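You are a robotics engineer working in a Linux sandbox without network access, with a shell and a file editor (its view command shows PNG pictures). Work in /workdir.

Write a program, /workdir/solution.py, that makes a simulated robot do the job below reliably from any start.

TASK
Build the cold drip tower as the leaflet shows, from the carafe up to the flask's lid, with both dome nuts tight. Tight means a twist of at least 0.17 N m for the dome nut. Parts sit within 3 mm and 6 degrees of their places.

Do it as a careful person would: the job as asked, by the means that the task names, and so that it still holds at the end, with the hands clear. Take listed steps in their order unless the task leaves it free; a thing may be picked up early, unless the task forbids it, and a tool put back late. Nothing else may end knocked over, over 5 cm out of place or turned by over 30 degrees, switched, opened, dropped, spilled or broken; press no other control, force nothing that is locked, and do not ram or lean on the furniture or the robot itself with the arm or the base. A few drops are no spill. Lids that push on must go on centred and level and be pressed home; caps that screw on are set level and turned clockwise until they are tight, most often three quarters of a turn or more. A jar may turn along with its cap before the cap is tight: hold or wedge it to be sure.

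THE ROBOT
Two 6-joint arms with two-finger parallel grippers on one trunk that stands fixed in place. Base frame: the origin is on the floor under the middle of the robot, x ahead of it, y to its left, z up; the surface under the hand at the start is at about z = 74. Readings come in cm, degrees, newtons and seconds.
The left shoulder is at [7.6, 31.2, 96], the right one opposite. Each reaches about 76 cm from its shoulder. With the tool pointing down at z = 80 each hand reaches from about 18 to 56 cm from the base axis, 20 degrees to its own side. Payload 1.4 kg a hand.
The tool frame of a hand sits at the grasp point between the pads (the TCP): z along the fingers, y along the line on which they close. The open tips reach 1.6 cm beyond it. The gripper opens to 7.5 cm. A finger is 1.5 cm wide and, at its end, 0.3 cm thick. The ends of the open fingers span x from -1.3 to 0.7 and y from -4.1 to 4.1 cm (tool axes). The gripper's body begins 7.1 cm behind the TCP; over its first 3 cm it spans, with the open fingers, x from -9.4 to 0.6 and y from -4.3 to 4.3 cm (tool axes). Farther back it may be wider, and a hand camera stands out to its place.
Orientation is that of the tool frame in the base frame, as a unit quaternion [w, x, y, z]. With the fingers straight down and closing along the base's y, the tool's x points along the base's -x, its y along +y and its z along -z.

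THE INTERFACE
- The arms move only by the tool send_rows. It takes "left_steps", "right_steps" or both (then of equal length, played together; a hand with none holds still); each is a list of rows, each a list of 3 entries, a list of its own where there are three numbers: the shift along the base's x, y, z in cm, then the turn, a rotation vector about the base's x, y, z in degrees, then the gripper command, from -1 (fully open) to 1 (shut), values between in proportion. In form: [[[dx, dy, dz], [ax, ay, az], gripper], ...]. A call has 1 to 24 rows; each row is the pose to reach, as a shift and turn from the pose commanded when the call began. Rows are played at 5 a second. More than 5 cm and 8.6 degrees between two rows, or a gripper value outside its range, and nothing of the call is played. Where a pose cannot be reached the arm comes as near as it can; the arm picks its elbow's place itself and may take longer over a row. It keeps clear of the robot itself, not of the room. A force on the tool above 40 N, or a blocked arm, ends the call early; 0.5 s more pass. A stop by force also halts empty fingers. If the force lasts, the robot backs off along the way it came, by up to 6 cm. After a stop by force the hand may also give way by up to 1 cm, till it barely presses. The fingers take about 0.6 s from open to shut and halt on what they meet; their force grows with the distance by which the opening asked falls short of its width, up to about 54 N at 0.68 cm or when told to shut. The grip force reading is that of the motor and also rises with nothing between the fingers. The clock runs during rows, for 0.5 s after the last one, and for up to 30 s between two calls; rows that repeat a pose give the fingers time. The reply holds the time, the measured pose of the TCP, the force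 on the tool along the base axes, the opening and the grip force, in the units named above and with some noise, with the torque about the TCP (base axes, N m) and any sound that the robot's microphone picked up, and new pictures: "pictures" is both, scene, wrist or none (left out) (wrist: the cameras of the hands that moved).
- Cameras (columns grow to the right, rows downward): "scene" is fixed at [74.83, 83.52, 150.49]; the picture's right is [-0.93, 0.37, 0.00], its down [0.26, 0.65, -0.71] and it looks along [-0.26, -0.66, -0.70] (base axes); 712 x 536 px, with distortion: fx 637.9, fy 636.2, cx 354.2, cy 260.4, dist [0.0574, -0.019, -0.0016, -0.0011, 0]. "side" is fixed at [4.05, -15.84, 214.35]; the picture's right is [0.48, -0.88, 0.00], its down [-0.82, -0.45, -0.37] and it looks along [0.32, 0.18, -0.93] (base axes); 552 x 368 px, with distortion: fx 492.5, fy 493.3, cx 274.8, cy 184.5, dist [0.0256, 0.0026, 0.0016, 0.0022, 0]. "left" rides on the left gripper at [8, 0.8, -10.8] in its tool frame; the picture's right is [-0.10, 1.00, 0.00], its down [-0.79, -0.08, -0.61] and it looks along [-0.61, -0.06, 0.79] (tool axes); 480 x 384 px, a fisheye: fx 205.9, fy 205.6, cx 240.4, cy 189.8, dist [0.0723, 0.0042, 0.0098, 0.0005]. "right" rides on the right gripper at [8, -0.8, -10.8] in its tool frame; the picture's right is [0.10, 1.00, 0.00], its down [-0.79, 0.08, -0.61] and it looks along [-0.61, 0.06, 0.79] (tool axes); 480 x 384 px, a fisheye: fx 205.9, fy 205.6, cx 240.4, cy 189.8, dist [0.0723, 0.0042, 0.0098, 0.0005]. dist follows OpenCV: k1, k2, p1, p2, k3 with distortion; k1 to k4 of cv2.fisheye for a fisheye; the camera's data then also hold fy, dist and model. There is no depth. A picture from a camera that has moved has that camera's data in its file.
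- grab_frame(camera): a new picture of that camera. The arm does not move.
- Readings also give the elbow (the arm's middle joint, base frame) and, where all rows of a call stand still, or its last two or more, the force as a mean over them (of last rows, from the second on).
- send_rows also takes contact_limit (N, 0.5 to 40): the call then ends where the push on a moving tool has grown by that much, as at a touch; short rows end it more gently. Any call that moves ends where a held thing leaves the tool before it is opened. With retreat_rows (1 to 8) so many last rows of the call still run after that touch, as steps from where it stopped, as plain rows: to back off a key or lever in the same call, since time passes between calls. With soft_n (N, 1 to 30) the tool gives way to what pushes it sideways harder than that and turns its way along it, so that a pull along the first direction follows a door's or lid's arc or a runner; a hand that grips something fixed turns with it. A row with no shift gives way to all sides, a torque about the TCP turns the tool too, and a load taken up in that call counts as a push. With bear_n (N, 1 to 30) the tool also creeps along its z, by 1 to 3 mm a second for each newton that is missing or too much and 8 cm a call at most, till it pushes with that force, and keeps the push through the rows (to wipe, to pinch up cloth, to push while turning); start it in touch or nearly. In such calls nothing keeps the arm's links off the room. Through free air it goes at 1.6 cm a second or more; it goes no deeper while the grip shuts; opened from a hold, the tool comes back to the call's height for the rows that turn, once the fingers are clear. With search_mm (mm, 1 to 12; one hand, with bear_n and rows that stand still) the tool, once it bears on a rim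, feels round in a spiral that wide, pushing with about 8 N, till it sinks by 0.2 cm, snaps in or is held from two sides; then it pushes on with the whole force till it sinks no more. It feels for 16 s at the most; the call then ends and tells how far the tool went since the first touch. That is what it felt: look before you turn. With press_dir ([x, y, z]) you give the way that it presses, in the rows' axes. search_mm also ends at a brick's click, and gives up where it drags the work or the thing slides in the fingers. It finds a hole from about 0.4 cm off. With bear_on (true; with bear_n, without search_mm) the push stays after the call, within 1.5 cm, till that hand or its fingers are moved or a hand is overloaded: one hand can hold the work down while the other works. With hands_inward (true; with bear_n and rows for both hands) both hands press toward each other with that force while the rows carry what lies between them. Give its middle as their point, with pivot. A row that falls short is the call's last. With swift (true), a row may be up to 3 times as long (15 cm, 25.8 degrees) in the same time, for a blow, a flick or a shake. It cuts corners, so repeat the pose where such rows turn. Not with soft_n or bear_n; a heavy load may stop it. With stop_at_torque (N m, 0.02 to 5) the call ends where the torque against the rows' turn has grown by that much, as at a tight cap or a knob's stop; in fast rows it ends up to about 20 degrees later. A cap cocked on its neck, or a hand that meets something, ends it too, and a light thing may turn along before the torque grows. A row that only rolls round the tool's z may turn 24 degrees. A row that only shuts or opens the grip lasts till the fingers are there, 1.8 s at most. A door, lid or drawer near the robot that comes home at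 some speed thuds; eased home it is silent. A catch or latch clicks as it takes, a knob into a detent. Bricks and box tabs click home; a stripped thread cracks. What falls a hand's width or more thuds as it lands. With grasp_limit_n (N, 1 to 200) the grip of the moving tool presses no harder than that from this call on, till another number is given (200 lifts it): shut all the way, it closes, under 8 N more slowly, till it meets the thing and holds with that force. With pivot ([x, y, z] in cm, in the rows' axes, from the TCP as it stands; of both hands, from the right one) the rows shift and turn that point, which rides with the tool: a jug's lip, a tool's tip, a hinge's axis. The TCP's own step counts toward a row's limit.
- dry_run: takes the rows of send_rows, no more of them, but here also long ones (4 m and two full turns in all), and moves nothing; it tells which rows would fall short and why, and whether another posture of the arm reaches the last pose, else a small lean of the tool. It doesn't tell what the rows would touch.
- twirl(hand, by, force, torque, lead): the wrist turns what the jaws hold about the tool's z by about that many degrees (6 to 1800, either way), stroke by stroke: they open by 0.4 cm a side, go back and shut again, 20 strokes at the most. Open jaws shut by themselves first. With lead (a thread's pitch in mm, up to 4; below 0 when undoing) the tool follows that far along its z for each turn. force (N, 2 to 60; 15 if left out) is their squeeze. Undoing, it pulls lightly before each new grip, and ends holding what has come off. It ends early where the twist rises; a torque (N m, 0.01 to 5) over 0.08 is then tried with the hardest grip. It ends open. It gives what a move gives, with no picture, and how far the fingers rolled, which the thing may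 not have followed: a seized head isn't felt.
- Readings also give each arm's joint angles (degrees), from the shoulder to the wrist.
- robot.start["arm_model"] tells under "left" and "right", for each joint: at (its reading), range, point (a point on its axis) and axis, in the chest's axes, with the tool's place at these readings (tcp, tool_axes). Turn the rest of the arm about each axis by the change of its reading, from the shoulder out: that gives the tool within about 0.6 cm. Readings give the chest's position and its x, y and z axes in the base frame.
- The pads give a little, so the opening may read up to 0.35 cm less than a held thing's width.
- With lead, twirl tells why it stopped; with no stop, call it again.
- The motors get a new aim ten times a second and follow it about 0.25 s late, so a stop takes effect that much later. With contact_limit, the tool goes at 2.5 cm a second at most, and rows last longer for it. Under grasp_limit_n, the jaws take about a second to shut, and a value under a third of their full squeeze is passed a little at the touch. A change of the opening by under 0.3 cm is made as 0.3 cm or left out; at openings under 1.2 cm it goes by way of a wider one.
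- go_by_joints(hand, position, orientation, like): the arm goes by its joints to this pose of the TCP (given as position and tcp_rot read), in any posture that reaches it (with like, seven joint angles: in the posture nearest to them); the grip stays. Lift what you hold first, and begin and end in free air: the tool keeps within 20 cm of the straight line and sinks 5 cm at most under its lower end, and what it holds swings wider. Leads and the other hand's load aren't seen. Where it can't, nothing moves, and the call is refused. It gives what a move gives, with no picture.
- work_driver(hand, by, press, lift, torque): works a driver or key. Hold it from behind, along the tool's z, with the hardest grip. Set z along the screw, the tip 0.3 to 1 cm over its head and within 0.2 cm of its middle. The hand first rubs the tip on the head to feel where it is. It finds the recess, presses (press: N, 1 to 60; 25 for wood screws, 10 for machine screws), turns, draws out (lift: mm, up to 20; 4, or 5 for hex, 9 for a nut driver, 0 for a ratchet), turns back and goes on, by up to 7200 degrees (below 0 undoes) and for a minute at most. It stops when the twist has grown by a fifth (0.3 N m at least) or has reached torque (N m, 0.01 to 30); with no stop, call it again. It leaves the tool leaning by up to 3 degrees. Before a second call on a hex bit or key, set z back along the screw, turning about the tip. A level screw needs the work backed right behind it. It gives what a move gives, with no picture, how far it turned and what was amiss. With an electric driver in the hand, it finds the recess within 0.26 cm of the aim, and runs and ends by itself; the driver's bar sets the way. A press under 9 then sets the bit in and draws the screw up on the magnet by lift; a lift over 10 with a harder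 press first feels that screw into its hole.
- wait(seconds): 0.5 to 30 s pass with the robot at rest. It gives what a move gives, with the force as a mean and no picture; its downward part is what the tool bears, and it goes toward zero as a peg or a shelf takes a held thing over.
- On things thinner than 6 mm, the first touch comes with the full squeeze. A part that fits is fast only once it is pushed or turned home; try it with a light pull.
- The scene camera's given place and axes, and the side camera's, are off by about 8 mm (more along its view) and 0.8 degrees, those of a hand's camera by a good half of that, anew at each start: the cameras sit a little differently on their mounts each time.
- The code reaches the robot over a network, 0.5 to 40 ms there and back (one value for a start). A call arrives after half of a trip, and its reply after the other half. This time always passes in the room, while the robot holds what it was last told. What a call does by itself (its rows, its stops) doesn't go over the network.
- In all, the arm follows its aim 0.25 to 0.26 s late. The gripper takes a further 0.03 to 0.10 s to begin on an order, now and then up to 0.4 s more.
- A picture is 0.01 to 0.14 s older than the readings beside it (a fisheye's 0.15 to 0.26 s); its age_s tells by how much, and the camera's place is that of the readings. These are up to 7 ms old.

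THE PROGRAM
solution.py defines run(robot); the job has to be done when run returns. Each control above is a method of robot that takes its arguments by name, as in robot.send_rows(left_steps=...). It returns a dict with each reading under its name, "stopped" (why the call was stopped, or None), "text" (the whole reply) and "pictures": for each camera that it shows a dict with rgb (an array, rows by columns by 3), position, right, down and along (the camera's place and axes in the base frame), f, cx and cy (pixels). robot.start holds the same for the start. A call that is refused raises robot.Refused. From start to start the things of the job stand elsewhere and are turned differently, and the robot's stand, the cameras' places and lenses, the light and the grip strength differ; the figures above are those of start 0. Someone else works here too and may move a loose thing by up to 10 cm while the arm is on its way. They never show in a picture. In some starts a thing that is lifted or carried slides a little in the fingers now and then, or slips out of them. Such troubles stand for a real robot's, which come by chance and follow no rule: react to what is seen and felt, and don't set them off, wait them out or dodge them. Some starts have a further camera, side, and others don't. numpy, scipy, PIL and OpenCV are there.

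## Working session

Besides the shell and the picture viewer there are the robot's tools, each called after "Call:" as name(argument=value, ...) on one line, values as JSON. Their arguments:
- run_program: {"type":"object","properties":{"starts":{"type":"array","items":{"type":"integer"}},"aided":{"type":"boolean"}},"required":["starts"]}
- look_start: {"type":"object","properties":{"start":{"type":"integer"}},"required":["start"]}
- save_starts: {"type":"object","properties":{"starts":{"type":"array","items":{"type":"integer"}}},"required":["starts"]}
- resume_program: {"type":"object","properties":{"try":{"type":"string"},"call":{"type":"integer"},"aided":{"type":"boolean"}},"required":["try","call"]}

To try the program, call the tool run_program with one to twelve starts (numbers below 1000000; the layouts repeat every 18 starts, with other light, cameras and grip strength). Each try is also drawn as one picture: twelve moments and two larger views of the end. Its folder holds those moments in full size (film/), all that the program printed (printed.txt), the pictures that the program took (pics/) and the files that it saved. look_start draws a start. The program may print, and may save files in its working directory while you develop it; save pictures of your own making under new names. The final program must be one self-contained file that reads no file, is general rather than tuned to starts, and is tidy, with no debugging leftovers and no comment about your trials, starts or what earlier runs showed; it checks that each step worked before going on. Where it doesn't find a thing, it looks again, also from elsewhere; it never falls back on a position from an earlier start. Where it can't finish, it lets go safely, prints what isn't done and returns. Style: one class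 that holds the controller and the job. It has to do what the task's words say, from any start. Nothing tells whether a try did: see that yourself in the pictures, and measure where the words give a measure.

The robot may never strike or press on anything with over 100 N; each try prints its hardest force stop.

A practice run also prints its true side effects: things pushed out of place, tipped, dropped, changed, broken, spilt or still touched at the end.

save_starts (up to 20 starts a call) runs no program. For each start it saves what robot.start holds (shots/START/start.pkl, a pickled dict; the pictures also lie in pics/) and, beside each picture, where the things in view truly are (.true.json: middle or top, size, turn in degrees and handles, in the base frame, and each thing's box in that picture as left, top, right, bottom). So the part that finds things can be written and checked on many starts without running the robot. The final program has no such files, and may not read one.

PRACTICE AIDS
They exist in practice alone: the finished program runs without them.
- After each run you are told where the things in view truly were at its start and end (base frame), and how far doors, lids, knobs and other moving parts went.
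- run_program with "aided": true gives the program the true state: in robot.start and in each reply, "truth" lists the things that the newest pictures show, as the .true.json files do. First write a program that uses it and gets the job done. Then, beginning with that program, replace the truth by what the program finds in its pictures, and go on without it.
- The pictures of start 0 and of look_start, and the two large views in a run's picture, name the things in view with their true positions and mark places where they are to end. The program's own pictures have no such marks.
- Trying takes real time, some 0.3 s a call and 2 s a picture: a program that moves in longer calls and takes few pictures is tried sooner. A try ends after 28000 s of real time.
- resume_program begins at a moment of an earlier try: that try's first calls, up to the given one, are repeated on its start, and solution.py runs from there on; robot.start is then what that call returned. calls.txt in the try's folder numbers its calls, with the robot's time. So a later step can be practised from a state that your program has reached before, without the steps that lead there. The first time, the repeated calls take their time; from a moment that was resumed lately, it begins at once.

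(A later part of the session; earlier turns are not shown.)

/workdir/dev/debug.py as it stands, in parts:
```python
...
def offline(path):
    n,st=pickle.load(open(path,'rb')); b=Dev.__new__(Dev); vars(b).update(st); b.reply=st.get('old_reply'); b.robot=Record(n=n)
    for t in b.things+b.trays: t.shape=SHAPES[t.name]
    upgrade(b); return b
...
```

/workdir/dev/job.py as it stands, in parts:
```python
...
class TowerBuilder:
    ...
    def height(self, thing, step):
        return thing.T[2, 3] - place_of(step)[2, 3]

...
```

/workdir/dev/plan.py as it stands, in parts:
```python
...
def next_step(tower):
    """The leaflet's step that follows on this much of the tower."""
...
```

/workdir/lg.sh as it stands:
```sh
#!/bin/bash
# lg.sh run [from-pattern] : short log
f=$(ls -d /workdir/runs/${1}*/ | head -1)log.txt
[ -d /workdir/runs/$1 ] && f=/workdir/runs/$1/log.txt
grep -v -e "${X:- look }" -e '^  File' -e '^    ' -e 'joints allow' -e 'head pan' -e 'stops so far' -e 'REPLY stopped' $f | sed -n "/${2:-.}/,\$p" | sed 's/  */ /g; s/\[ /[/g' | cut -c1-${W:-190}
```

View /workdir/v/s.png

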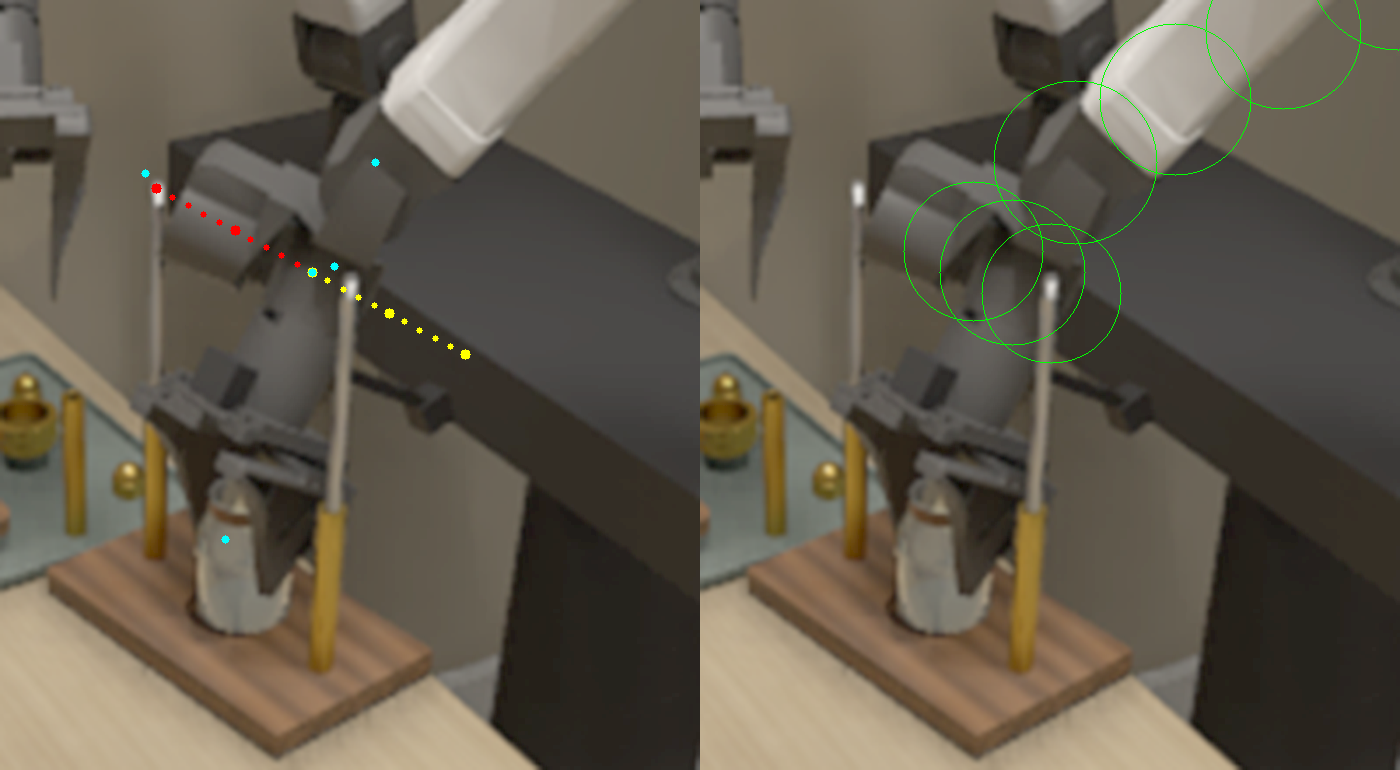

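```bash
cd /workdir; X=xxxx W=200 ./lg.sh 055_start54 'saved 14' | grep -v -e FIND -e saved | cut -c1-200 | head -40
```

```text
[951 1290s] pick lid left az 11 tilt 45 worst 3.0 [39.41 37.1 74.44]
[954 1296s] f406 look l lid:0.17/0.2/151! err[-6.22 1.31 0.08] lean 1.0/0
[954 1296s] TRUTH elsewhere lid [45.6, 35.8, 75.9] tilt 0 yaw -86.0
[954 1296s] TROUBLE RuntimeError('the lid is not where it was') close_on:576 < pick:599 < fetch:702 < add_part:937 < persist:1035
[957 1300s] f407 look l shel:0.87/0.9/23 spac:1.00/0.9/18 cara:-? coll:-? 
[957 1300s] f408 find l ['lid'] lid:0.83/0.9/83 lid err[0.27 0.46 -0.01] lean 3.5/0
[959 1302s] f408 look l 
[959 1302s] f409 find l ['lid'] lid:0.97/0.9/80 lid err[0.56 0.15 -0.72] lean 167.3/0
[961 1307s] f409 look l 
[961 1307s] pick lid left az 2 tilt 5 worst 0.8 [46.55 36.09 76.33]
[963 1322s] f410 look l lid:0.84/1.0/114 err[-0.02 0.31 -0.7 ] lean 170.5/0
[966 1324s] f411 look l lid:0.83/0.9/116 err[0. 0.33 -0.74] lean 171.3/0
[971 1329s] f412 look l lid*:0.70/0.7/111 err[-0.13 0.37 -0.78] lean 173.7/1
[971 1329s] gap 5.81 grip moved [0.14 -0.01 -0.17 -1.6 -4.3 0.37]
[971 1329s] PASS lid left [48.82 -0.6 119.23] lean 84
[975 1342s] f413 look l lid*:0.78/0.5/112 err[0.3 -1.1 0.22] lean 84.4/99
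[976 1342s] f414 look r flas:0.97/0.8/53 shel:1.00/0.8/32 spac:0.80/0.9/10 beak:-? lid*:0.59/0.4/99 err[0.29 -0.97 0.25] lean 83.0/99
[978 1345s] f415 look r nut:-? lid*:0.42/0.5/135! err[0.29 -0.97 0.24] lean 83.0/99
[979 1348s] TROUBLE RuntimeError('the lid is not where it was') close_on:576 < pass_over:620 < fetch:706 < add_part:937 < persist:1035
[980 1348s] f416 look l lid*:0.80/0.5/112 err[0.33 -1.13 0.36] lean 79.8/99
[980 1348s] PASS lid left [48.82 -0.6 119.23] lean 84
[983 1352s] f417 look l lid*:0.78/0.5/112 err[0.21 -1.24 0.25] lean 85.3/94
[984 1352s] f418 look r flas:0.97/0.8/48 shel:1.00/0.9/33 shel:0.73/0.8/11 spac:1.00/0.9/12 lid*:0.61/0.4/104 err[0.2 -0.96 0.18] lean 86.3/94
[986 1356s] f419 look r nut:-? lid*:0.38/0.5/136! err[0.29 -1. 0.2 ] lean 86.3/94
[987 1358s] TROUBLE RuntimeError('the lid is not where it was') close_on:576 < pass_over:620 < fetch:706 < add_part:937 < persist:1035
[988 1358s] f420 look l lid*:0.82/0.5/111 err[0.3 -0.95 0.15] lean 88.1/94
[988 1358s] PASS lid left [48.82 -0.6 119.23] lean 84
[991 1362s] f421 look l lid*:0.78/0.5/112 err[0.32 -1.01 0.14] lean 85.0/97
[992 1362s] f422 look r flas:0.99/0.8/49 shel:1.00/0.9/33 shel:0.91/0.8/11 base:-? lid*:0.53/0.5/106? err[0.32 -1.01 0.25] lean 85.0/97
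[994 1365s] f423 look r nut:-? lid*:0.43/0.5/136? err[0.31 -1.04 0.24] lean 85.0/97
[995 1368s] TROUBLE RuntimeError('the lid is not where it was') close_on:576 < pass_over:620 < fetch:706 < add_part:937 < persist:1035
[996 1368s] f424 look l lid*:0.75/0.5/109 err[0.29 -1.07 0.33] lean 83.0/97
[996 1368s] PUT DOWN lid
[996 1368s] TROUBLE RuntimeError('there is no place to put the lid down') put_down:730 < fetch:700 < add_part:937 < persist:1035
[996 1368s] PUT DOWN lid
[996 1368s] TROUBLE RuntimeError('there is no place to put the lid down') put_down:730 < fetch:700 < add_part:937 < persist:1035
[996 1368s] PUT DOWN lid
[996 1368s] TROUBLE RuntimeError('there is no place to put the lid down') put_down:730 < fetch:700 < add_part:937 < persist:1035
[996 1368s] PUT DOWN lid
```

```bash
cd /workdir/dev; python3 show.py 055_start54 lid 5 408 409 410 413; sed -n 1,204p shapes.py | grep -n -A3 "lid"
```

```text
36:    solids = [cone(*a, *b, colour) for a, b in zip(profile, profile[1:]) if b[1] > a[1]]
37:    for solid, above in zip(solids, solids[1:] + [None]):
38:        solid.flat = colour != 'glass' and solid.r1 > 1.5 and (above is None or above.r0 < solid.r1)
39:    return solids
40-
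41-
42-def hull(corners, colour=None, lines=(), opaque=True, spacing=1.0):
--
65:def solid_balls(solid):
66:    """Balls (x, y, z, radius) that stand for a solid when clearances are measured."""
67:    if solid.kind == 'hull':
68:        low, high = solid.corners.min(0), solid.corners.max(0)
69:        axes = [np.linspace(a, b, 2 + int((b - a) / (1.2 * solid.spacing))) for a, b in zip(low, high)]
70-        points = np.array(list(itertools.product(*axes)))
71:        depth = (points @ solid.planes[:, :3].T + solid.planes[:, 3]).max(1)
72:        points = np.vstack([solid.corners, points[np.abs(depth) < 0.5]])
73-        return np.c_[points, np.full(len(points), 0.05)]
74-    balls = []
75:    for t in np.linspace(0, 1, 2 + int((solid.z1 - solid.z0) / 0.9)):
76:        r, z = solid.r0 + t * (solid.r1 - solid.r0), solid.z0 + t * (solid.z1 - solid.z0)
77-        if r < 0.85:
78:            balls.append([*solid.at, z, r])
79-        else:
80:            balls += [[*(solid.at + r * toward(a)[:2]), z, 0.05] for a in np.linspace(0, 360, int(6 * r) + 2)[1:]]
81-    return np.array(balls)
82-
83-
84:def shape(solids):
85:    for solid in solids:
86:        solid.skin = solid_balls(solid)[:, :3] if solid.kind == 'hull' else np.array([
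87:            [*(solid.at + r * toward(a)[:2]), z] for r, z in ((solid.r0, solid.z0), (solid.r1, solid.z1)) for a in range(0, 360, 20)])
88:    balls = np.vstack([solid_balls(solid) for solid in solids])
89-    low, high = (balls[:, :3] - balls[:, 3:] * [1, 1, 0]).min(0), (balls[:, :3] + balls[:, 3:] * [1, 1, 0]).max(0)
90:    is_round = all(s.kind != 'hull' for s in solids)
91-    outer = slab(high[0], high[1], high[0] - 0.01 if is_round else 0, low[2], high[2], None)
92:    return Record(solids=solids, balls=balls, middle=(low + high) / 2, size=norm(high - low) / 2, radius=high[0],
93-                  height=high[2], round=is_round, outer=outer)
94-
95-
--
98:        solid for at in RODS for solid in (cone(0.77, BASE_TOP, 0.77, SLEEVE_TOP, 'brass', at, spacing=2),
99-                                           cone(0.38, SLEEVE_TOP, 0.38, ROD_TOP - 0.25, 'steel', at, spacing=2),
100-                                           cone(0.38, ROD_TOP - 0.25, 0.2, ROD_TOP, 'steel', at, spacing=2))]),
101-    shelf=shape([slab(9.5, 2.89, 1.17, 0, 1.2, 'walnut'), bore(2.1, 1.2, 'walnut')] + [bore(0.5, 1.2, 'walnut', at) for at in RODS]),
--
110:    lid=shape(lathe('beech', (2.45, 0), (2.45, 0.65), (2.94, 0.65), (2.94, 1.34), (2.83, 1.5), (0.78, 1.5), (0.78, 2.88), (0.58, 3.08))),
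111-    valve=shape(lathe('brass', (0.1, 0), (0.72, 1.45), (1.97, 1.45), (1.97, 2.17), (2.48, 2.17), (2.48, 4)) + [bore(1.84, 4, 'brass')]),
112-    nut=shape(lathe('brass', (1.2, 0), (1.2, 1.15), (1.04, 1.72), (0.85, 2.02), (0.33, 2.37))),
113-    spacer=shape(lathe('brass', (0.79, 0), (0.79, 10.5))))
--
120:               seal=(73, 180), lid=(144,), valve=(38, 90, 180), nut=(90, 180))
121-
122-
123-@lru_cache(maxsize=None)
--
130:    solids = [hull((np.array(corners) + [0, gap / 2, 0]) * [1, sign, 1])
131-              for corners in (tip + neck, neck + root, horn) for sign in (-1, 1)]
132-    y = 0.8 if side == 'left' else -0.8
133:    solids += [box((-9.4, 0.8), (-3.2, 3.2), (-7.2, -5.3)), box((-9.4, 0.8), (-4.9, 4.9), (-8.8, -6.9)),
134-               box((-7.5, -1.3), (-3.1, 3.1), (-16, -8.8)), box((-1.3, 8), (-1.3, 1.3), (-11.5, -10.3), opaque=False),
135-               box((6.5, 9.5), (y - 1.2, y + 1.2), (-12.3, -9.3), opaque=False)]
136:    hand = shape(solids)
137:    most = max(len(solid.planes) for solid in solids)
138:    hand.planes = np.array([np.resize(solid.planes, (most, 4)) for solid in solids])
139:    hand.corners = np.vstack([solid.corners for solid in solids])
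140:    hand.owners = np.concatenate([np.full(len(solid.corners), i) for i, solid in enumerate(solids)])
141-    return hand
142-
143-
--
177:    rests, skin = upright_rests(name), np.vstack([solid.skin for solid in SHAPES[name].solids])
178-    for tilt in TUMBLES.get(name, ()):
179-        for angle in range(0, 360, 360 if tilt == 180 else 10):
180-            R = yaw(angle) @ turn([0, tilt, 0])
```

View /workdir/v/s.png

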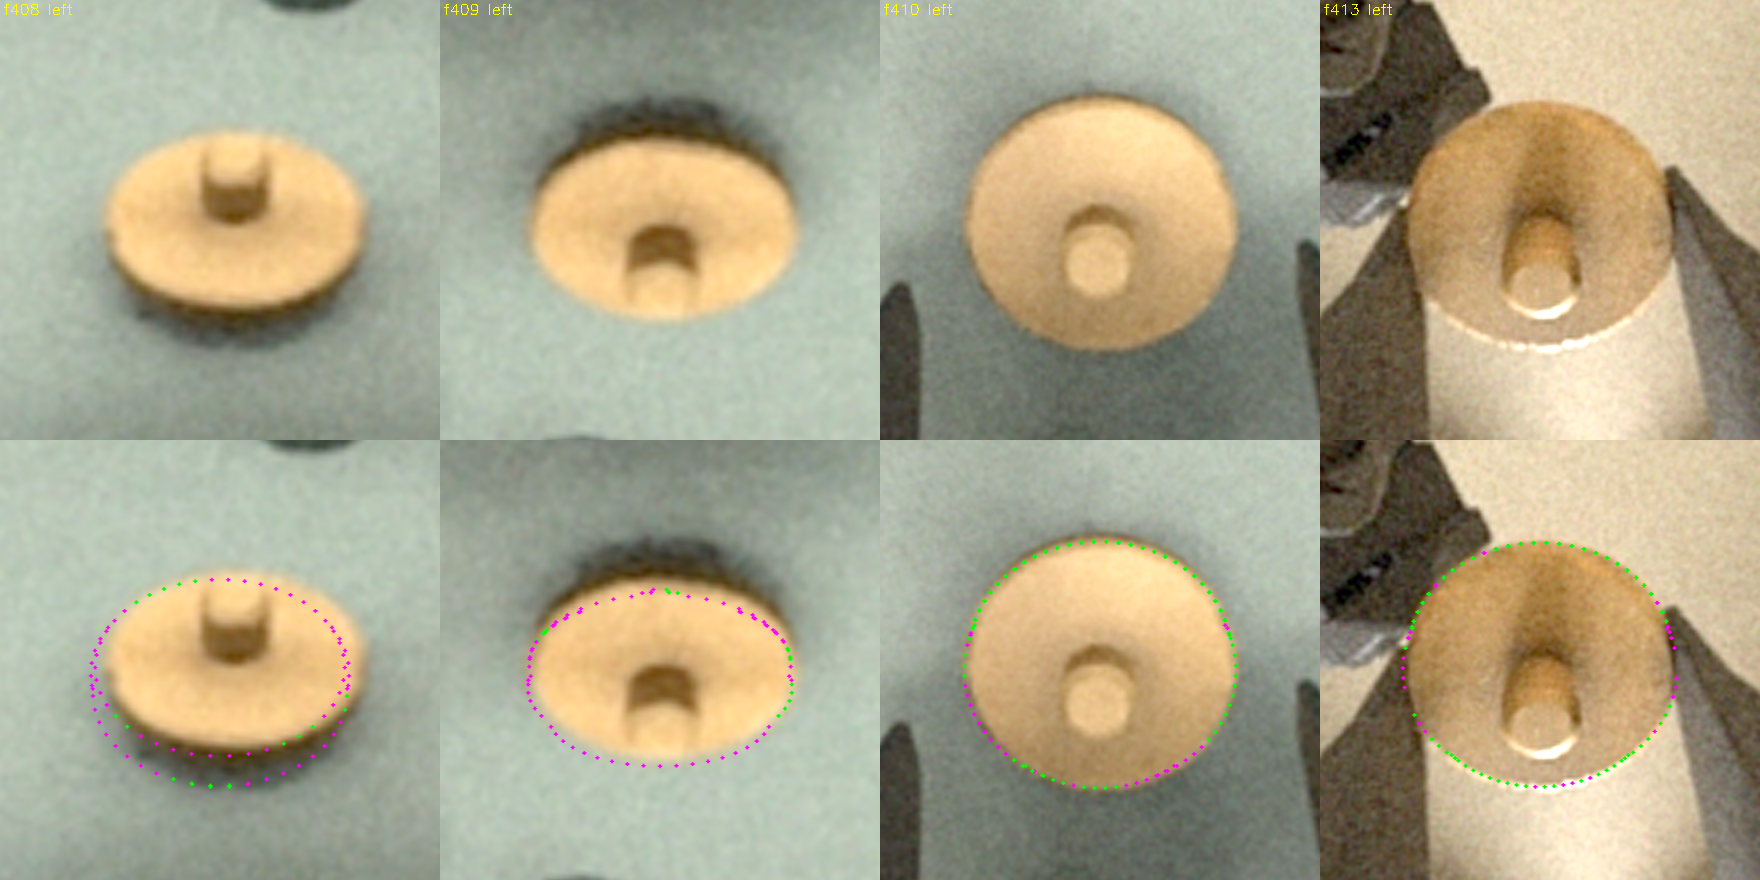

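```bash
cd /workdir; X=xxxx W=200 ./lg.sh 055_start55 'saved 6' | grep -v -e saved | cut -c1-185 | awk 'NR>6' | grep -v "f[0-9]* look r" | head -64
```

```text
[255 363s] f115 look l shel:0.90/1.0/66 beak:0.92/0.6/51 cara:-? dish:0.87/0.9/70 base:0.77/0.9/92 spac*:0.91/0.9/45 err[0.43 0.01 0.08] lean 0.8/1
[255 363s] miss [1.45 0.61 -15.44 0.39 -0.72 0. ] true [-1.62 -0.64 15.47] 1 F [-1.0, -1.2, -3.0] lag [0.35 0.16 0.46] gap 1.52
[258 364s] f117 look l shel:0.93/1.0/68 beak:0.97/0.7/46 cara:-? dish:0.88/0.9/70 base:0.70/0.8/92 spac*:1.00/0.8/46 err[0.38 0.02 0.1 ] lean 1.8/1
[258 364s] miss [0.56 0.28 -13.76 1.19 -1.39 0. ] true [-0.62 -0.24 13.77] 1 F [1.3, 1.1, -0.4] lag [0.36 0.13 0.63] gap 1.52
[261 365s] f119 look l shel:0.94/1.0/67 beak:0.96/0.6/47 cara:-? dish:0.91/0.9/70 base:0.88/0.9/92 spac*:1.00/0.8/46 err[0.38 -0.01 -0. ] lean 0.3/1
[261 365s] miss [0.02 0.09 -13.45 0.26 -0.2 0. ] true [-0.24 -0.07 13.28] 1 F [0.3, 1.1, -0.7] lag [0.31 0.12 1.02] gap 1.52
[264 367s] f121 look l shel:0.95/1.0/66 beak:0.93/0.7/47 cara:-? dish:0.75/0.9/70 base:0.88/0.9/72 spac*:0.97/0.8/46 err[0.31 -0.06 -0.01] lean 0.4/1
[264 367s] miss [-0.04 -0.07 -12.29 -0.15 0.39 0. ] true [-0.14 0.05 12.08] 1 F [1.9, 1.3, 0.4] lag [0.31 0.11 0.97] gap 1.52
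[267 370s] f123 look l shel:0.96/1.0/66 beak:0.92/0.7/45 cara:-? dish:0.80/0.9/70 base:0.84/0.9/62 spac*:0.91/0.8/46 err[0.28 -0.01 0.04] lean 0.6/1
[267 370s] miss [-0.11 0.05 -8.38 -0.3 0.57 0. ] true [-0.03 -0.13 8.08] 1 F [1.3, -0.6, 0.1] lag [0.29 0.12 0.98] gap 1.52
[270 372s] f125 look l shel:0.96/1.0/66 beak:0.92/0.7/46 cara:-? dish:0.78/0.9/70 base:0.87/0.9/54 spac*:0.86/0.8/46 err[0.3 -0.05 0.01] lean 0.7/1
[270 372s] miss [-0.12 -0.03 -4.89 -0.54 0.47 0. ] true [-0.01 -0.02 4.57] 1 F [0.7, 0.5, -0.4] lag [0.23 0.14 0.58] gap 1.52
[273 375s] f127 look l shel:0.93/0.9/65 beak:0.90/0.6/48 cara:-? dish:0.86/0.9/72 base:0.69/0.9/51 spac*:0.79/0.8/44 err[0.29 -0.01 0.11] lean 0.7/1
[273 375s] miss [-0.12 -0.07 -1.72 -0.49 0.49 0. ] true [-0.01 -0.01 1.26] 1 F [0.7, 1.4, 1.5] lag [0.28 0.11 0.33] gap 1.52
[276 377s] f129 look l shel:0.91/0.9/55 beak:0.93/0.7/47 cara:-? dish:0.88/0.9/70 base:0.88/0.9/52 spac*:0.95/0.7/42 err[0.3 -0.01 -0.05] lean 0.3/1
[276 377s] miss [-0.07 -0.01 -0.35 -0.24 0.1 0. ] true [0.04 0.05 0.04] 1 F [1.1, 0.6, 0.6] lag [0.27 0.13 0.27] gap 1.52
[279 378s] f131 look l shel:0.90/0.9/55 beak:0.95/0.7/48 cara:-? dish:0.88/0.9/88 base:0.68/0.8/50 spac*:0.95/0.8/42 err[0.3 -0.01 -0.05] lean 0.5/1
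[279 378s] miss [-0.08 -0.03 -0.33 -0.41 0.22 0. ] true [0.06 0.06 0.03] 1 F [0.6, 2.3, 1.2] lag [0.28 0.11 0.37] gap 1.52
[279 378s] wiggle (3.0, 0.25)
[282 383s] f133 look l shel:0.92/0.9/55 beak:0.91/0.6/49 cara:-? dish:0.84/0.9/72 base:0.66/0.8/52 spac*:0.93/0.8/42 err[0.28 -0.02 -0.07] lean 0.4/1
[282 383s] miss [-0.05 -0.01 -0.29 -0.35 0.11 0. ] true [0.07 0.07 0.03] 1 F [0.4, 0.2, 1.6] lag [-0.67 -0.57 -0.96] gap 1.52
[283 384s] let go
[287 387s] f135 look l shel:0.89/0.9/54 beak:0.91/0.6/48 cara:-? dish:0.80/0.9/71 base:0.80/0.8/70 err[0.28 -0.03 -0.37] lean 0.3/0
[287 387s] check spac:0.94/0.9/48 err[0.22 0.05 0.01] lean 0.5/0
[287 387s] miss [-0.04 -0.02 -0.31 0.28 -0.37 0. ] true [0.18 0.02 -0.08] 0 F [0.5, 0.8, 0.2] lag [-0.13 0. 0.27] gap 3.01
[287 387s] TROUBLE RuntimeError('the spacer is not down in its place') add_part:953 < persist:1035
[287 387s] FIND AGAIN spacer [46.49 2.02 88.66]
[290 394s] f137 look l shel:0.98/1.0/59 base:0.81/0.8/84 beak:0.91/0.8/40 dish:0.93/0.9/99 
[290 394s] pick spacer right az -9 tilt 45 worst 1.2 [38.99 -34.04 74.4 ]
[301 407s] gap 1.54 grip moved [0.05 -0. 0.03 0.01 -0.1 0.05]
[301 407s] seat spacer
[306 419s] f142 look l shel:0.90/0.9/75 beak:0.89/1.0/27 flas:0.95/0.6/58 cara:0.86/1.0/11 base:0.89/0.8/126 spac*:0.95/0.8/42 err[0.34 -0.01 0.12] lean 1.9/1
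[306 419s] miss [0.94 1.57 -15.15 1.72 -0.86 0. ] true [-0.88 -1.44 14.67] 1 F [-0.4, -0.9, -1.9] lag [0.13 0.54 0.73] gap 1.54
[309 420s] f144 look l shel:0.92/0.9/75 beak:0.90/1.0/27 flas:0.95/0.6/58 cara:0.88/0.9/11 base:0.88/0.8/126 spac*:0.93/0.8/43 err[0.32 0.06 0.21] lean 1.3/1
[309 420s] miss [0.34 0.51 -13.83 1.14 -0.59 0. ] true [-0.28 -0.55 13.27] 1 F [0.0, -0.7, -0.9] lag [0.21 0.39 0.53] gap 1.54
[312 422s] f146 look l shel:0.91/0.9/75 beak:0.89/1.0/27 flas:0.95/0.6/58 cara:0.86/0.9/11 base:0.86/0.8/119 spac*:1.00/0.8/42 err[0.33 0.01 0.11] lean 0.3/0
[312 422s] miss [0.09 -0.04 -13.32 0.22 -0.25 0. ] true [-0.08 -0.06 12.87] 0 F [-1.2, -1.4, -1.2] lag [0.18 0.4 0.78] gap 1.54
[315 423s] f148 look l shel:0.91/0.9/76 beak:0.88/1.0/27 flas:0.95/0.7/58 cara:0.95/0.9/11 base:0.86/0.8/119 spac*:0.95/0.8/42 err[0.32 0.02 0.11] lean 0.2/0
[315 423s] miss [0.09 -0.07 -13.32 0.18 -0.13 0. ] true [-0.08 -0.06 12.87] 0 F [0.1, 1.5, -1.3] lag [0.24 0.33 0.85] gap 1.54
[318 424s] f150 look l shel:0.94/0.9/74 beak:0.87/0.9/24 flas:0.95/0.7/58 cara:0.86/1.0/11 base:0.85/0.8/116 spac*:0.94/0.8/43 err[0.31 -0.02 0.12] lean 0.1/1
[318 424s] miss [-0.02 -0.05 -13.42 -0.01 0.07 0. ] true [0.01 -0.07 12.97] 1 F [0.7, 0.9, 1.5] lag [0.22 0.29 0.72] gap 1.54
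[321 426s] f152 look l shel:0.91/0.9/75 beak:0.89/1.0/26 flas:0.96/0.6/58 cara:0.96/1.0/11 base:0.90/0.8/111 spac*:0.97/0.8/41 err[0.3 0.06 0.13] lean 0.1/1
[321 426s] miss [-0.01 -0.03 -12.12 -0. 0.1 0. ] true [0.01 -0.18 11.67] 1 F [1.4, 1.8, 0.5] lag [0.25 0.24 0.8 ] gap 1.54
[324 429s] f154 look l shel:0.92/0.9/75 beak:0.89/0.9/26 flas:0.94/0.6/58 cara:0.88/0.9/11 base:0.90/0.8/104 spac*:0.97/0.8/39 err[0.22 0.01 0.18] lean 0.3/1
[324 429s] miss [-0.05 0. -7.96 -0.18 0.22 0. ] true [0.12 -0.18 7.47] 1 F [1.0, 1.1, -0.6] lag [0.28 0.23 0.82] gap 1.54
[327 432s] f156 look l shel:0.91/0.9/74 beak:0.86/0.9/28 flas:0.93/0.6/58 cara:0.98/0.9/11 base:0.86/0.8/97 spac*:0.94/0.8/37 err[0.23 -0.05 0.1 ] lean 0.8/1
[327 432s] miss [-0.08 -0.07 -4.37 -0.65 0.38 0. ] true [0.11 -0.08 3.97] 1 F [1.0, 0.5, -0.3] lag [0.19 0.31 0.31] gap 1.54
[330 434s] f158 look l shel:0.94/0.9/71 beak:0.89/1.0/27 flas:0.94/0.6/58 cara:0.86/0.9/11 base:0.88/0.8/91 spac*:0.99/0.7/36 err[0.2 -0.06 0.16] lean 0.0/0
[330 434s] miss [-0.01 0.01 -0.82 -0.02 -0.02 0. ] true [0.11 -0.08 0.37] 0 F [0.9, 1.4, -0.1] lag [0.21 0.29 0.35] gap 1.54
[333 436s] f160 look l shel:0.90/0.9/65 beak:0.87/0.9/27 flas:0.95/0.6/58 cara:0.88/1.0/11 base:0.90/0.8/91 spac*:0.97/0.8/36 err[0.27 0.04 0.06] lean 0.3/0
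[333 436s] miss [-0.07 -0.1 -0.4 -0.16 -0.22 0. ] true [0.1 -0.08 0.06] 0 F [-0.9, -0.5, 2.5] lag [0.19 0.17 -0.07] gap 1.52
[336 437s] f162 look l shel:0.91/0.9/65 beak:0.88/0.9/26 flas:0.94/0.6/58 cara:0.82/0.9/11 base:0.93/0.8/95 spac*:0.97/0.8/36 err[0.28 0.02 0.05] lean 0.6/0
[336 437s] miss [-0.08 -0.1 -0.38 -0.52 -0.22 0. ] true [0.1 -0.09 0.06] 0 F [0.1, -0.1, 2.0] lag [0.13 0.23 0.03] gap 1.52
[336 437s] wiggle (3.0, 0.25)
[339 442s] f164 look l shel:0.95/0.9/65 beak:0.90/0.9/28 flas:0.95/0.6/58 cara:0.84/0.9/11 base:0.90/0.8/98 spac*:0.94/0.7/36 err[0.28 -0.07 0.08] lean 0.3/0
[339 442s] miss [0.02 0.03 -0.41 -0.18 -0.22 0. ] true [-0. -0.09 0.06] 0 F [0.5, 0.6, 1.6] lag [-0.52 -0.64 -1.02] gap 1.52
[340 444s] let go
[344 446s] f166 look l shel:0.91/0.9/65 beak:0.88/1.0/28 flas:0.94/0.6/58 cara:0.82/0.9/11 base:0.84/0.8/109 err[0.26 -0.06 -0.25] lean 0.2/0
[344 446s] check spac:1.00/0.9/40 err[0.19 0. 0.15] lean 0.5/0
[344 446s] miss [0.01 0.02 -0.36 0.46 -0.26 0. ] true [0.09 -0.09 -0.04] 0 F [0.5, 0.6, 0.5] lag [-0.22 -0.13 -0.06] gap 3.01
[344 446s] TROUBLE RuntimeError('the spacer is not down in its place') add_part:953 < persist:1035
[344 446s] FIND AGAIN spacer [30.87 3.06 88.8 ]
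[347 452s] f168 look l shel:0.90/0.9/80 base:0.88/0.8/124 beak:0.96/0.8/37 cara:-? 
[347 452s] pick spacer left az -49 tilt 46 worst 1.1 [30.89 3.05 88.76]
```

```bash
cd /workdir/dev; grep -n "constrain" job.py; cat > o9.py <<'E'
import sys,pickle,glob
from debug import *
for run in sorted(glob.glob('/workdir/runs/055_*')):
    out=[]
    for k in ['survey']+list(range(0,15)):
        try: b=offline(f'{run}/state_{k}.pkl')
        except Exception: continue
        base=b.tower[0]; out.append('%.2f'%(base.T[2,3]-74))
    hs=[]
    for n in range(1,len(b.tower)):
        st=next_step(b.tower[:n]); hs.append('%s%.2f'%(b.tower[n].name[:2],b.height(b.tower[n],st)))
    print(run[-2:],' '.join(out)); print('    ',' '.join(hs))
E
python3 o9.py
```

```text
161:    def constrain(self, H, miss, spread):
54 0.02 -0.00 0.07 0.07 0.10 0.07 0.06 0.06 0.18 0.14 0.12 0.11 0.10 0.10 0.09 0.09
     ca-0.08 co0.19 sh-0.06 be-0.06 fi0.04 di0.07 sp-0.07 sp-0.10 sh-0.06 nu-0.01 nu0.01 va-0.10 se0.16 fl-0.00
55 0.03 0.05 0.09 0.11 0.12 0.12 0.12 0.11 -0.37
     ca0.41 co0.03 sh0.41 be-0.04 fi-0.01 di0.06 sp0.30
56 0.03 0.00 0.01 0.02 0.03 0.03 0.03 0.02 0.03 0.02 0.02 0.02 0.02 0.02 0.02 0.02
     ca-0.06 co0.04 sh-0.04 be-0.05 fi0.06 di0.06 sp-0.09 sp-0.07 sh-0.01 nu0.01 nu0.07 va-0.10 se0.13 fl-0.02
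59 0.04 0.00 0.00 0.00 0.03 0.02 0.02 0.02 0.02 0.02 0.02 0.02 0.02 0.01 0.01 0.01
     ca-0.07 co0.07 sh-0.06 be-0.05 fi0.05 di0.06 sp-0.05 sp-0.05 sh-0.08 nu-0.04 nu-0.02 va-0.12 se0.16 fl-0.05
64 0.04 0.00 0.02 0.02 0.04 0.04 0.04 0.04 0.35 0.12 0.10 0.08 0.06 0.06 0.06 0.06
     ca-0.05 co0.10 sh-0.07 be-0.03 fi0.00 di0.03 sp-0.05 sp-0.08 sh-0.05 nu0.00 nu0.03 va-0.07 se0.11 fl0.03
66 0.03 0.01 0.03 0.03 0.05 0.05 0.05 0.05 0.06 0.06 0.06 0.06 0.06 0.06 0.06 0.06
     ca-0.06 co0.05 sh-0.05 be-0.03 fi0.01 di0.19 sp-0.05 sp-0.04 sh-0.01 nu0.00 nu0.08 va-0.10 se0.12 fl0.01
67 0.02 0.01 0.01 0.02 0.03 0.03 0.03 0.03 0.03 0.03 0.03 0.03
     ca-0.03 co0.02 sh-0.05 be-0.01 fi0.03 di0.07 sp-0.03 sp0.00 sh-0.00 nu0.07
68 0.02 0.02 0.04 0.05 0.07 0.07 0.07 0.07 0.07 0.07 0.07 0.07 0.07 0.06 0.06 0.06
     ca-0.06 co0.04 sh-0.06 be-0.06 fi0.03 di0.05 sp-0.06 sp-0.05 sh-0.07 nu-0.04 nu0.01 va-0.12 se0.22 fl-0.02
69 0.03 0.03 0.07 0.06 0.08 0.07 0.07 0.07 -0.13 -0.06 -0.04 -0.03 -0.03 -0.01 -0.01 -0.01
     ca0.29 co-0.20 sh0.03 be-0.05 fi0.03 di0.08 sp0.03 sp0.05 sh0.02 nu0.03 nu0.08 va-0.08 se0.09 fl0.02
70 0.02 0.02 0.06 0.05 0.05 0.05 0.05 0.05 0.05 0.08 0.07 0.05 0.04 0.04 0.04 0.04
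     ca-0.08 co0.05 sh-0.07 be-0.04 fi0.03 di0.07 sp-0.08 sp-0.06 sh-0.04 nu0.01 nu-0.02 va-0.10 se0.17 fl-0.02
79 0.02 0.00 0.02 0.02 0.03 0.03 0.03 0.03 0.04 0.04 0.04 0.04 0.05 0.05 0.05 0.05
     ca-0.06 co0.06 sh-0.04 be-0.05 fi0.05 di0.05 sp-0.04 sp-0.09 sh-0.02 nu0.06 nu0.03 va-0.06 se0.11 fl0.01
```

```bash
cd /workdir; X=xxxx W=220 ./lg.sh 055_start67 'saved 10' | grep -v -e saved | cut -c1-185 | grep -v "f[0-9]* look r"| grep -v "^.*stroke" | head -50; echo; X=xxxx W=220 ./lg.sh 055_start67 '^\[82[0-9] '| head -32 | cut -c1-180
```

```text
[601 933s] pick nut right az 12 tilt 36 worst 2.2 [42.7 -24.34 74.39]
[611 946s] gap 2.27 grip moved [-0.32 0.05 0.1 0.56 -0.27 0.03]
[611 946s] seat nut
[616 956s] f263 look l shel:0.73/0.9/155 shel:0.82/0.7/61 spac:0.95/0.9/48 beak:0.84/0.8/42 base:0.73/0.9/24 nut*:0.47/0.6/17? err[0.4 0.61 0.08] lean 0.5/1
[616 956s] miss [0.79 1.1 -4.25 0.04 0.54 -0. ] true [-1.07 -1.34 4.19] 1 F [-0.8, -1.6, -2.1] lag [0.04 0.29 0.18] gap 2.27
[619 958s] f265 look l shel:0.78/0.8/156 shel:0.84/0.7/61 spac:0.97/0.9/48 beak:0.90/0.8/41 base:0.78/1.0/23 nut*:0.80/0.6/16 err[0.33 0.5 0.07] lean 0.4/2
[619 958s] miss [0.28 0.4 -2.44 -0.04 -0.44 0. ] true [-0.47 -0.54 2.39] 2 F [-2.7, -2.8, -3.5] lag [0.14 0.32 0.32] gap 2.27
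[622 959s] f267 look l shel:0.77/0.9/156 shel:0.75/0.7/61 spac:0.95/0.9/48 beak:0.83/0.8/42 base:0.83/1.0/23 nut*:0.62/0.7/16 err[0.29 0.49 0.12] lean 0.3/1
[622 959s] miss [0.01 0.11 -2.29 -0.29 0.17 0. ] true [-0.17 -0.24 2.19] 1 F [0.2, -0.2, 0.5] lag [0.17 0.4 -0.06] gap 2.27
[625 961s] f269 look l shel:0.73/0.9/155 shel:0.80/0.7/61 spac:0.89/0.9/48 beak:0.89/0.8/42 base:0.60/0.6/13 nut*:0.91/0.6/15 err[0.29 0.49 0.12] lean 0.2/2
[625 961s] miss [-0.08 -0.09 -1.39 0.11 -0.17 0. ] true [-0.07 -0.04 1.29] 2 F [-1.4, -2.1, -0.5] lag [0.08 0.29 0.24] gap 2.27
[628 963s] f271 look l shel:0.73/0.9/155 shel:0.85/0.7/61 spac:0.90/0.8/48 beak:0.87/0.8/42 base:0.73/0.6/13 nut*:0.81/0.6/15 err[0.27 0.49 0.15] lean 0.4/2
[628 963s] miss [-0.06 -0.08 -1.42 0.18 -0.3 0. ] true [-0.07 -0.04 1.29] 2 F [0.6, -0.8, 0.4] lag [-0.01 0.2 0.38] gap 2.27
[631 964s] f273 look l shel:0.73/0.8/152 shel:0.85/0.7/60 spac:0.88/0.9/48 beak:0.89/0.8/42 base:-? nut*:0.90/0.7/17 err[0.3 0.47 0.13] lean 0.5/0
[631 964s] miss [-0.1 -0.06 -0.8 0.07 0.49 -0. ] true [-0.07 -0.04 0.69] 0 F [4.8, 4.4, 3.0] lag [-0.09 0.14 0.07] gap 2.27
[634 966s] f275 look l shel:0.75/0.8/152 shel:0.80/0.7/60 spac:0.94/0.9/48 beak:0.88/0.8/42 base:-? nut*:0.65/0.6/17 err[0.29 0.45 0.13] lean 0.6/0
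[634 966s] miss [-0.09 -0.05 -0.8 -0.18 0.62 0. ] true [-0.07 -0.04 0.69] 0 F [1.8, 0.3, 3.2] lag [-0.09 0.18 -0.45] gap 2.27
[639 974s] RELOCATE right [-0.03 -0.08 -0.93 -0.49 1.01 0.49]
[643 982s] RELOCATE right [-0.1 -0.09 -1.02 -0.54 1.04 0.55]
[648 990s] RELOCATE right [-0.05 -0.09 -1.05 -0.4 1.07 0.48]
[650 996s] CUT stopped in row 9 (right hand): the held thing left the tool; the commanded pose is now the measured one
[653 1000s] RELOCATE right [-0.24 -0.18 -1.15 -0.61 1.39 0.38]
[657 1008s] RELOCATE right [-0.12 -0.27 -0.97 -0.3 1.14 0.14]
[661 1015s] RELOCATE right [-0.25 -0.22 -1.11 -0.26 1.37 0.36]
[666 1024s] RELOCATE right [-0.03 -0.08 -1.04 -0.38 0.93 0.44]
[669 1029s] CUT stopped in row 1 (right hand): the held thing left the tool; the commanded pose is now the measured one
[672 1034s] RELOCATE right [-0.05 -0.26 -0.9 -0.58 1.08 -0.05]
[677 1043s] RELOCATE right [0.01 -0.05 -0.85 -0.33 0.59 0.63]
[700 1082s] CUT stopped in row 1 (right hand): the held thing left the tool; the commanded pose is now the measured one
[703 1087s] RELOCATE right [0.01 -0.37 -0.04 1.45 1.24 -0.2 ]
[707 1093s] CUT stopped in row 1 (right hand): the held thing left the tool; the commanded pose is now the measured one
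[714 1104s] CUT stopped in row 1 (right hand): the held thing left the tool; the commanded pose is now the measured one
[719 1113s] CUT stopped in row 4 (right hand): the held thing left the tool; the commanded pose is now the measured one
[771 1201s] CUT stopped in row 9 (right hand): the held thing left the tool; the commanded pose is now the measured one
[777 1211s] CUT stopped in row 9 (right hand): the held thing left the tool; the commanded pose is now the measured one
[781 1219s] CUT stopped in row 8 (right hand): the held thing left the tool; the commanded pose is now the measured one
[785 1229s] CUT stopped in row 9 (right hand): the held thing left the tool; the commanded pose is now the measured one
[792 1239s] CUT stopped in row 6 (right hand): the held thing left the tool; the commanded pose is now the measured one
[799 1249s] CUT stopped in row 1 (right hand): the held thing left the tool; the commanded pose is now the measured one
[806 1261s] CUT stopped in row 5 (right hand): the held thing left the tool; the commanded pose is now the measured one
[812 1272s] CUT stopped in row 8 (right hand): the held thing left the tool; the commanded pose is now the measured one
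[816 1280s] CUT stopped in row 9 (right hand): the held thing left the tool; the commanded pose is now the measured one
[825 1296s] CUT stopped in row 6 (right hand): the held thing left the tool; the commanded pose is now the measured one
[832 1308s] CUT stopped in row 9 (right hand): the held thing left the tool; the commanded pose is now the measured one
[835 1312s] RELOCATE right [-1.43 0.2 -0.12 -0.08 -2.34 0.58]
[835 1312s] TRUTH elsewhere shelf [45.8, 8.5, 100.0] tilt 2 yaw 90.0
[840 1322s] REPLY right hand out of reach, approached as far as the arm can row 1 (row 1: the arm can't take that pose from this posture; short by 0.0 cm and 4.0 degrees)
[840 1322s] CUT right hand out of reach, approached as far as the arm can
[842 1324s] TRUTH elsewhere base [46.0, 7.6, 87.8] tilt 0 yaw 80.0
[842 1324s] TRUTH elsewhere carafe [46.1, 7.6, 79.9] tilt 0 yaw -89.0

[822 1290s] stroke az -26 tq [-0.13, 0.08, 0.1] F [1.1, 1.7, 1.8] gap 2.31 grip 19.6 h 0.55 (101.6, 97.0)
[824 1292s] f311 look r spac:0.91/0.9/81 shel:0.61/0.5/28 shel:0.78/0.6/96 beak:0.90/0.9/20 base:0.85/0.8/26 nut:0.82/0.9/60 err[0.13 0.82 0.56] lean 0.7/0
[825 1296s] CUT stopped in row 6 (right hand): the held thing left the tool; the commanded pose is now the measured one
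[826 1298s] stroke az -27 tq [0.05, -0.03, 0.05] F [0.7, -5.0, -0.7] gap 0.0 grip 34.9 h 0.53 (101.6, 96.0)
[828 1300s] f312 look r spac:0.96/0.9/84 shel:0.60/0.5/28 shel:0.82/0.6/103 beak:0.95/0.9/19 base:0.80/0.8/26 nut:0.87/0.9/58 err[0.13 0.82 0.52] lean 0.8/0
[832 1308s] CUT stopped in row 9 (right hand): the held thing left the tool; the commanded pose is now the measured one
[833 1309s] stroke az -24 tq [-0.06, 0.06, 0.04] F [-3.0, -2.2, -1.5] gap 0.0 grip 38.2 h 0.49 (101.6, 96.0)
[835 1312s] RELOCATE right [-1.43 0.2 -0.12 -0.08 -2.34 0.58]
[835 1312s] f313 look r spac:0.94/1.0/84 shel:0.75/0.7/28 shel:0.77/0.7/71 beak:0.85/0.9/26 base:0.87/0.8/29 nut:0.90/0.9/42 err[-1.16 0.84 0.34] lean 0.7/2
[835 1312s] TRUTH elsewhere shelf [45.8, 8.5, 100.0] tilt 2 yaw 90.0
[839 1320s] stroke az -26 tq [0.08, -0.02, 0.04] F [-2.7, -3.7, -5.1] gap 0.0 grip 26.9 h 0.51 (101.8, 95.0)
[840 1322s] REPLY right hand out of reach, approached as far as the arm can row 1 (row 1: the arm can't take that pose from this posture; short by 0.0 cm and 4.0 degrees)
[840 1322s] CUT right hand out of reach, approached as far as the arm can
[842 1324s] f314 look r spac:0.84/0.9/85 shel:0.38/0.6/28? shel:0.40/0.3/55! beak:0.41/0.5/40! base:0.08/0.6/13? nut:0.50/1.0/28? err[-0.16 1.74 0.54] lean 0.7/0
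[842 1324s] TRUTH elsewhere base [46.0, 7.6, 87.8] tilt 0 yaw 80.0
[842 1324s] TRUTH elsewhere carafe [46.1, 7.6, 79.9] tilt 0 yaw -89.0
[842 1324s] TRUTH elsewhere collar [46.2, 7.6, 84.4] tilt 0 yaw -107.0
[842 1324s] TRUTH elsewhere shelf [46.1, 7.6, 99.8] tilt 0 yaw 80.0
[842 1324s] TRUTH elsewhere shelf [46.1, 7.7, 88.1] tilt 0 yaw -100.0
[842 1324s] TRUTH elsewhere spacer [47.4, 15.3, 93.9] tilt 0 yaw -140.0
[842 1324s] TRUTH elsewhere beaker [46.2, 7.6, 91.1] tilt 0 yaw -70.0
[842 1324s] TRUTH elsewhere filter [46.3, 7.6, 91.4] tilt 0 yaw -132.0
[842 1324s] TRUTH elsewhere dish [46.3, 7.6, 94.9] tilt 0 yaw -93.0
[842 1324s] TRUTH elsewhere nut [47.3, 15.3, 101.6] tilt 0 yaw 63.0
[846 1332s] CUT stopped in row 6 (right hand): the held thing left the tool; the commanded pose is now the measured one
[847 1333s] stroke az -25 tq [-0.04, -0.02, -0.06] F [-4.5, -7.3, 0.5] gap 0.0 grip 38.6 h 0.51 (101.6, 86.0)
[849 1336s] f315 look r spac:0.91/1.0/82 shel:0.50/0.4/28? shel:0.32/0.4/106! beak:0.14/0.8/19? base:0.17/0.6/23? nut:0.80/0.9/60 err[-0.14 1.63 0.62] lean 1.0/0
[849 1336s] TRUTH elsewhere base [46.1, 7.6, 87.8] tilt 0 yaw 80.0
[849 1336s] TRUTH elsewhere shelf [46.1, 7.6, 88.1] tilt 0 yaw -100.0
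[849 1336s] TRUTH elsewhere spacer [47.4, 15.2, 93.9] tilt 0 yaw -140.0
[849 1336s] TRUTH elsewhere dish [46.3, 7.5, 94.9] tilt 0 yaw -93.0
[849 1336s] TRUTH elsewhere nut [47.4, 15.3, 101.6] tilt 0 yaw 63.0
```

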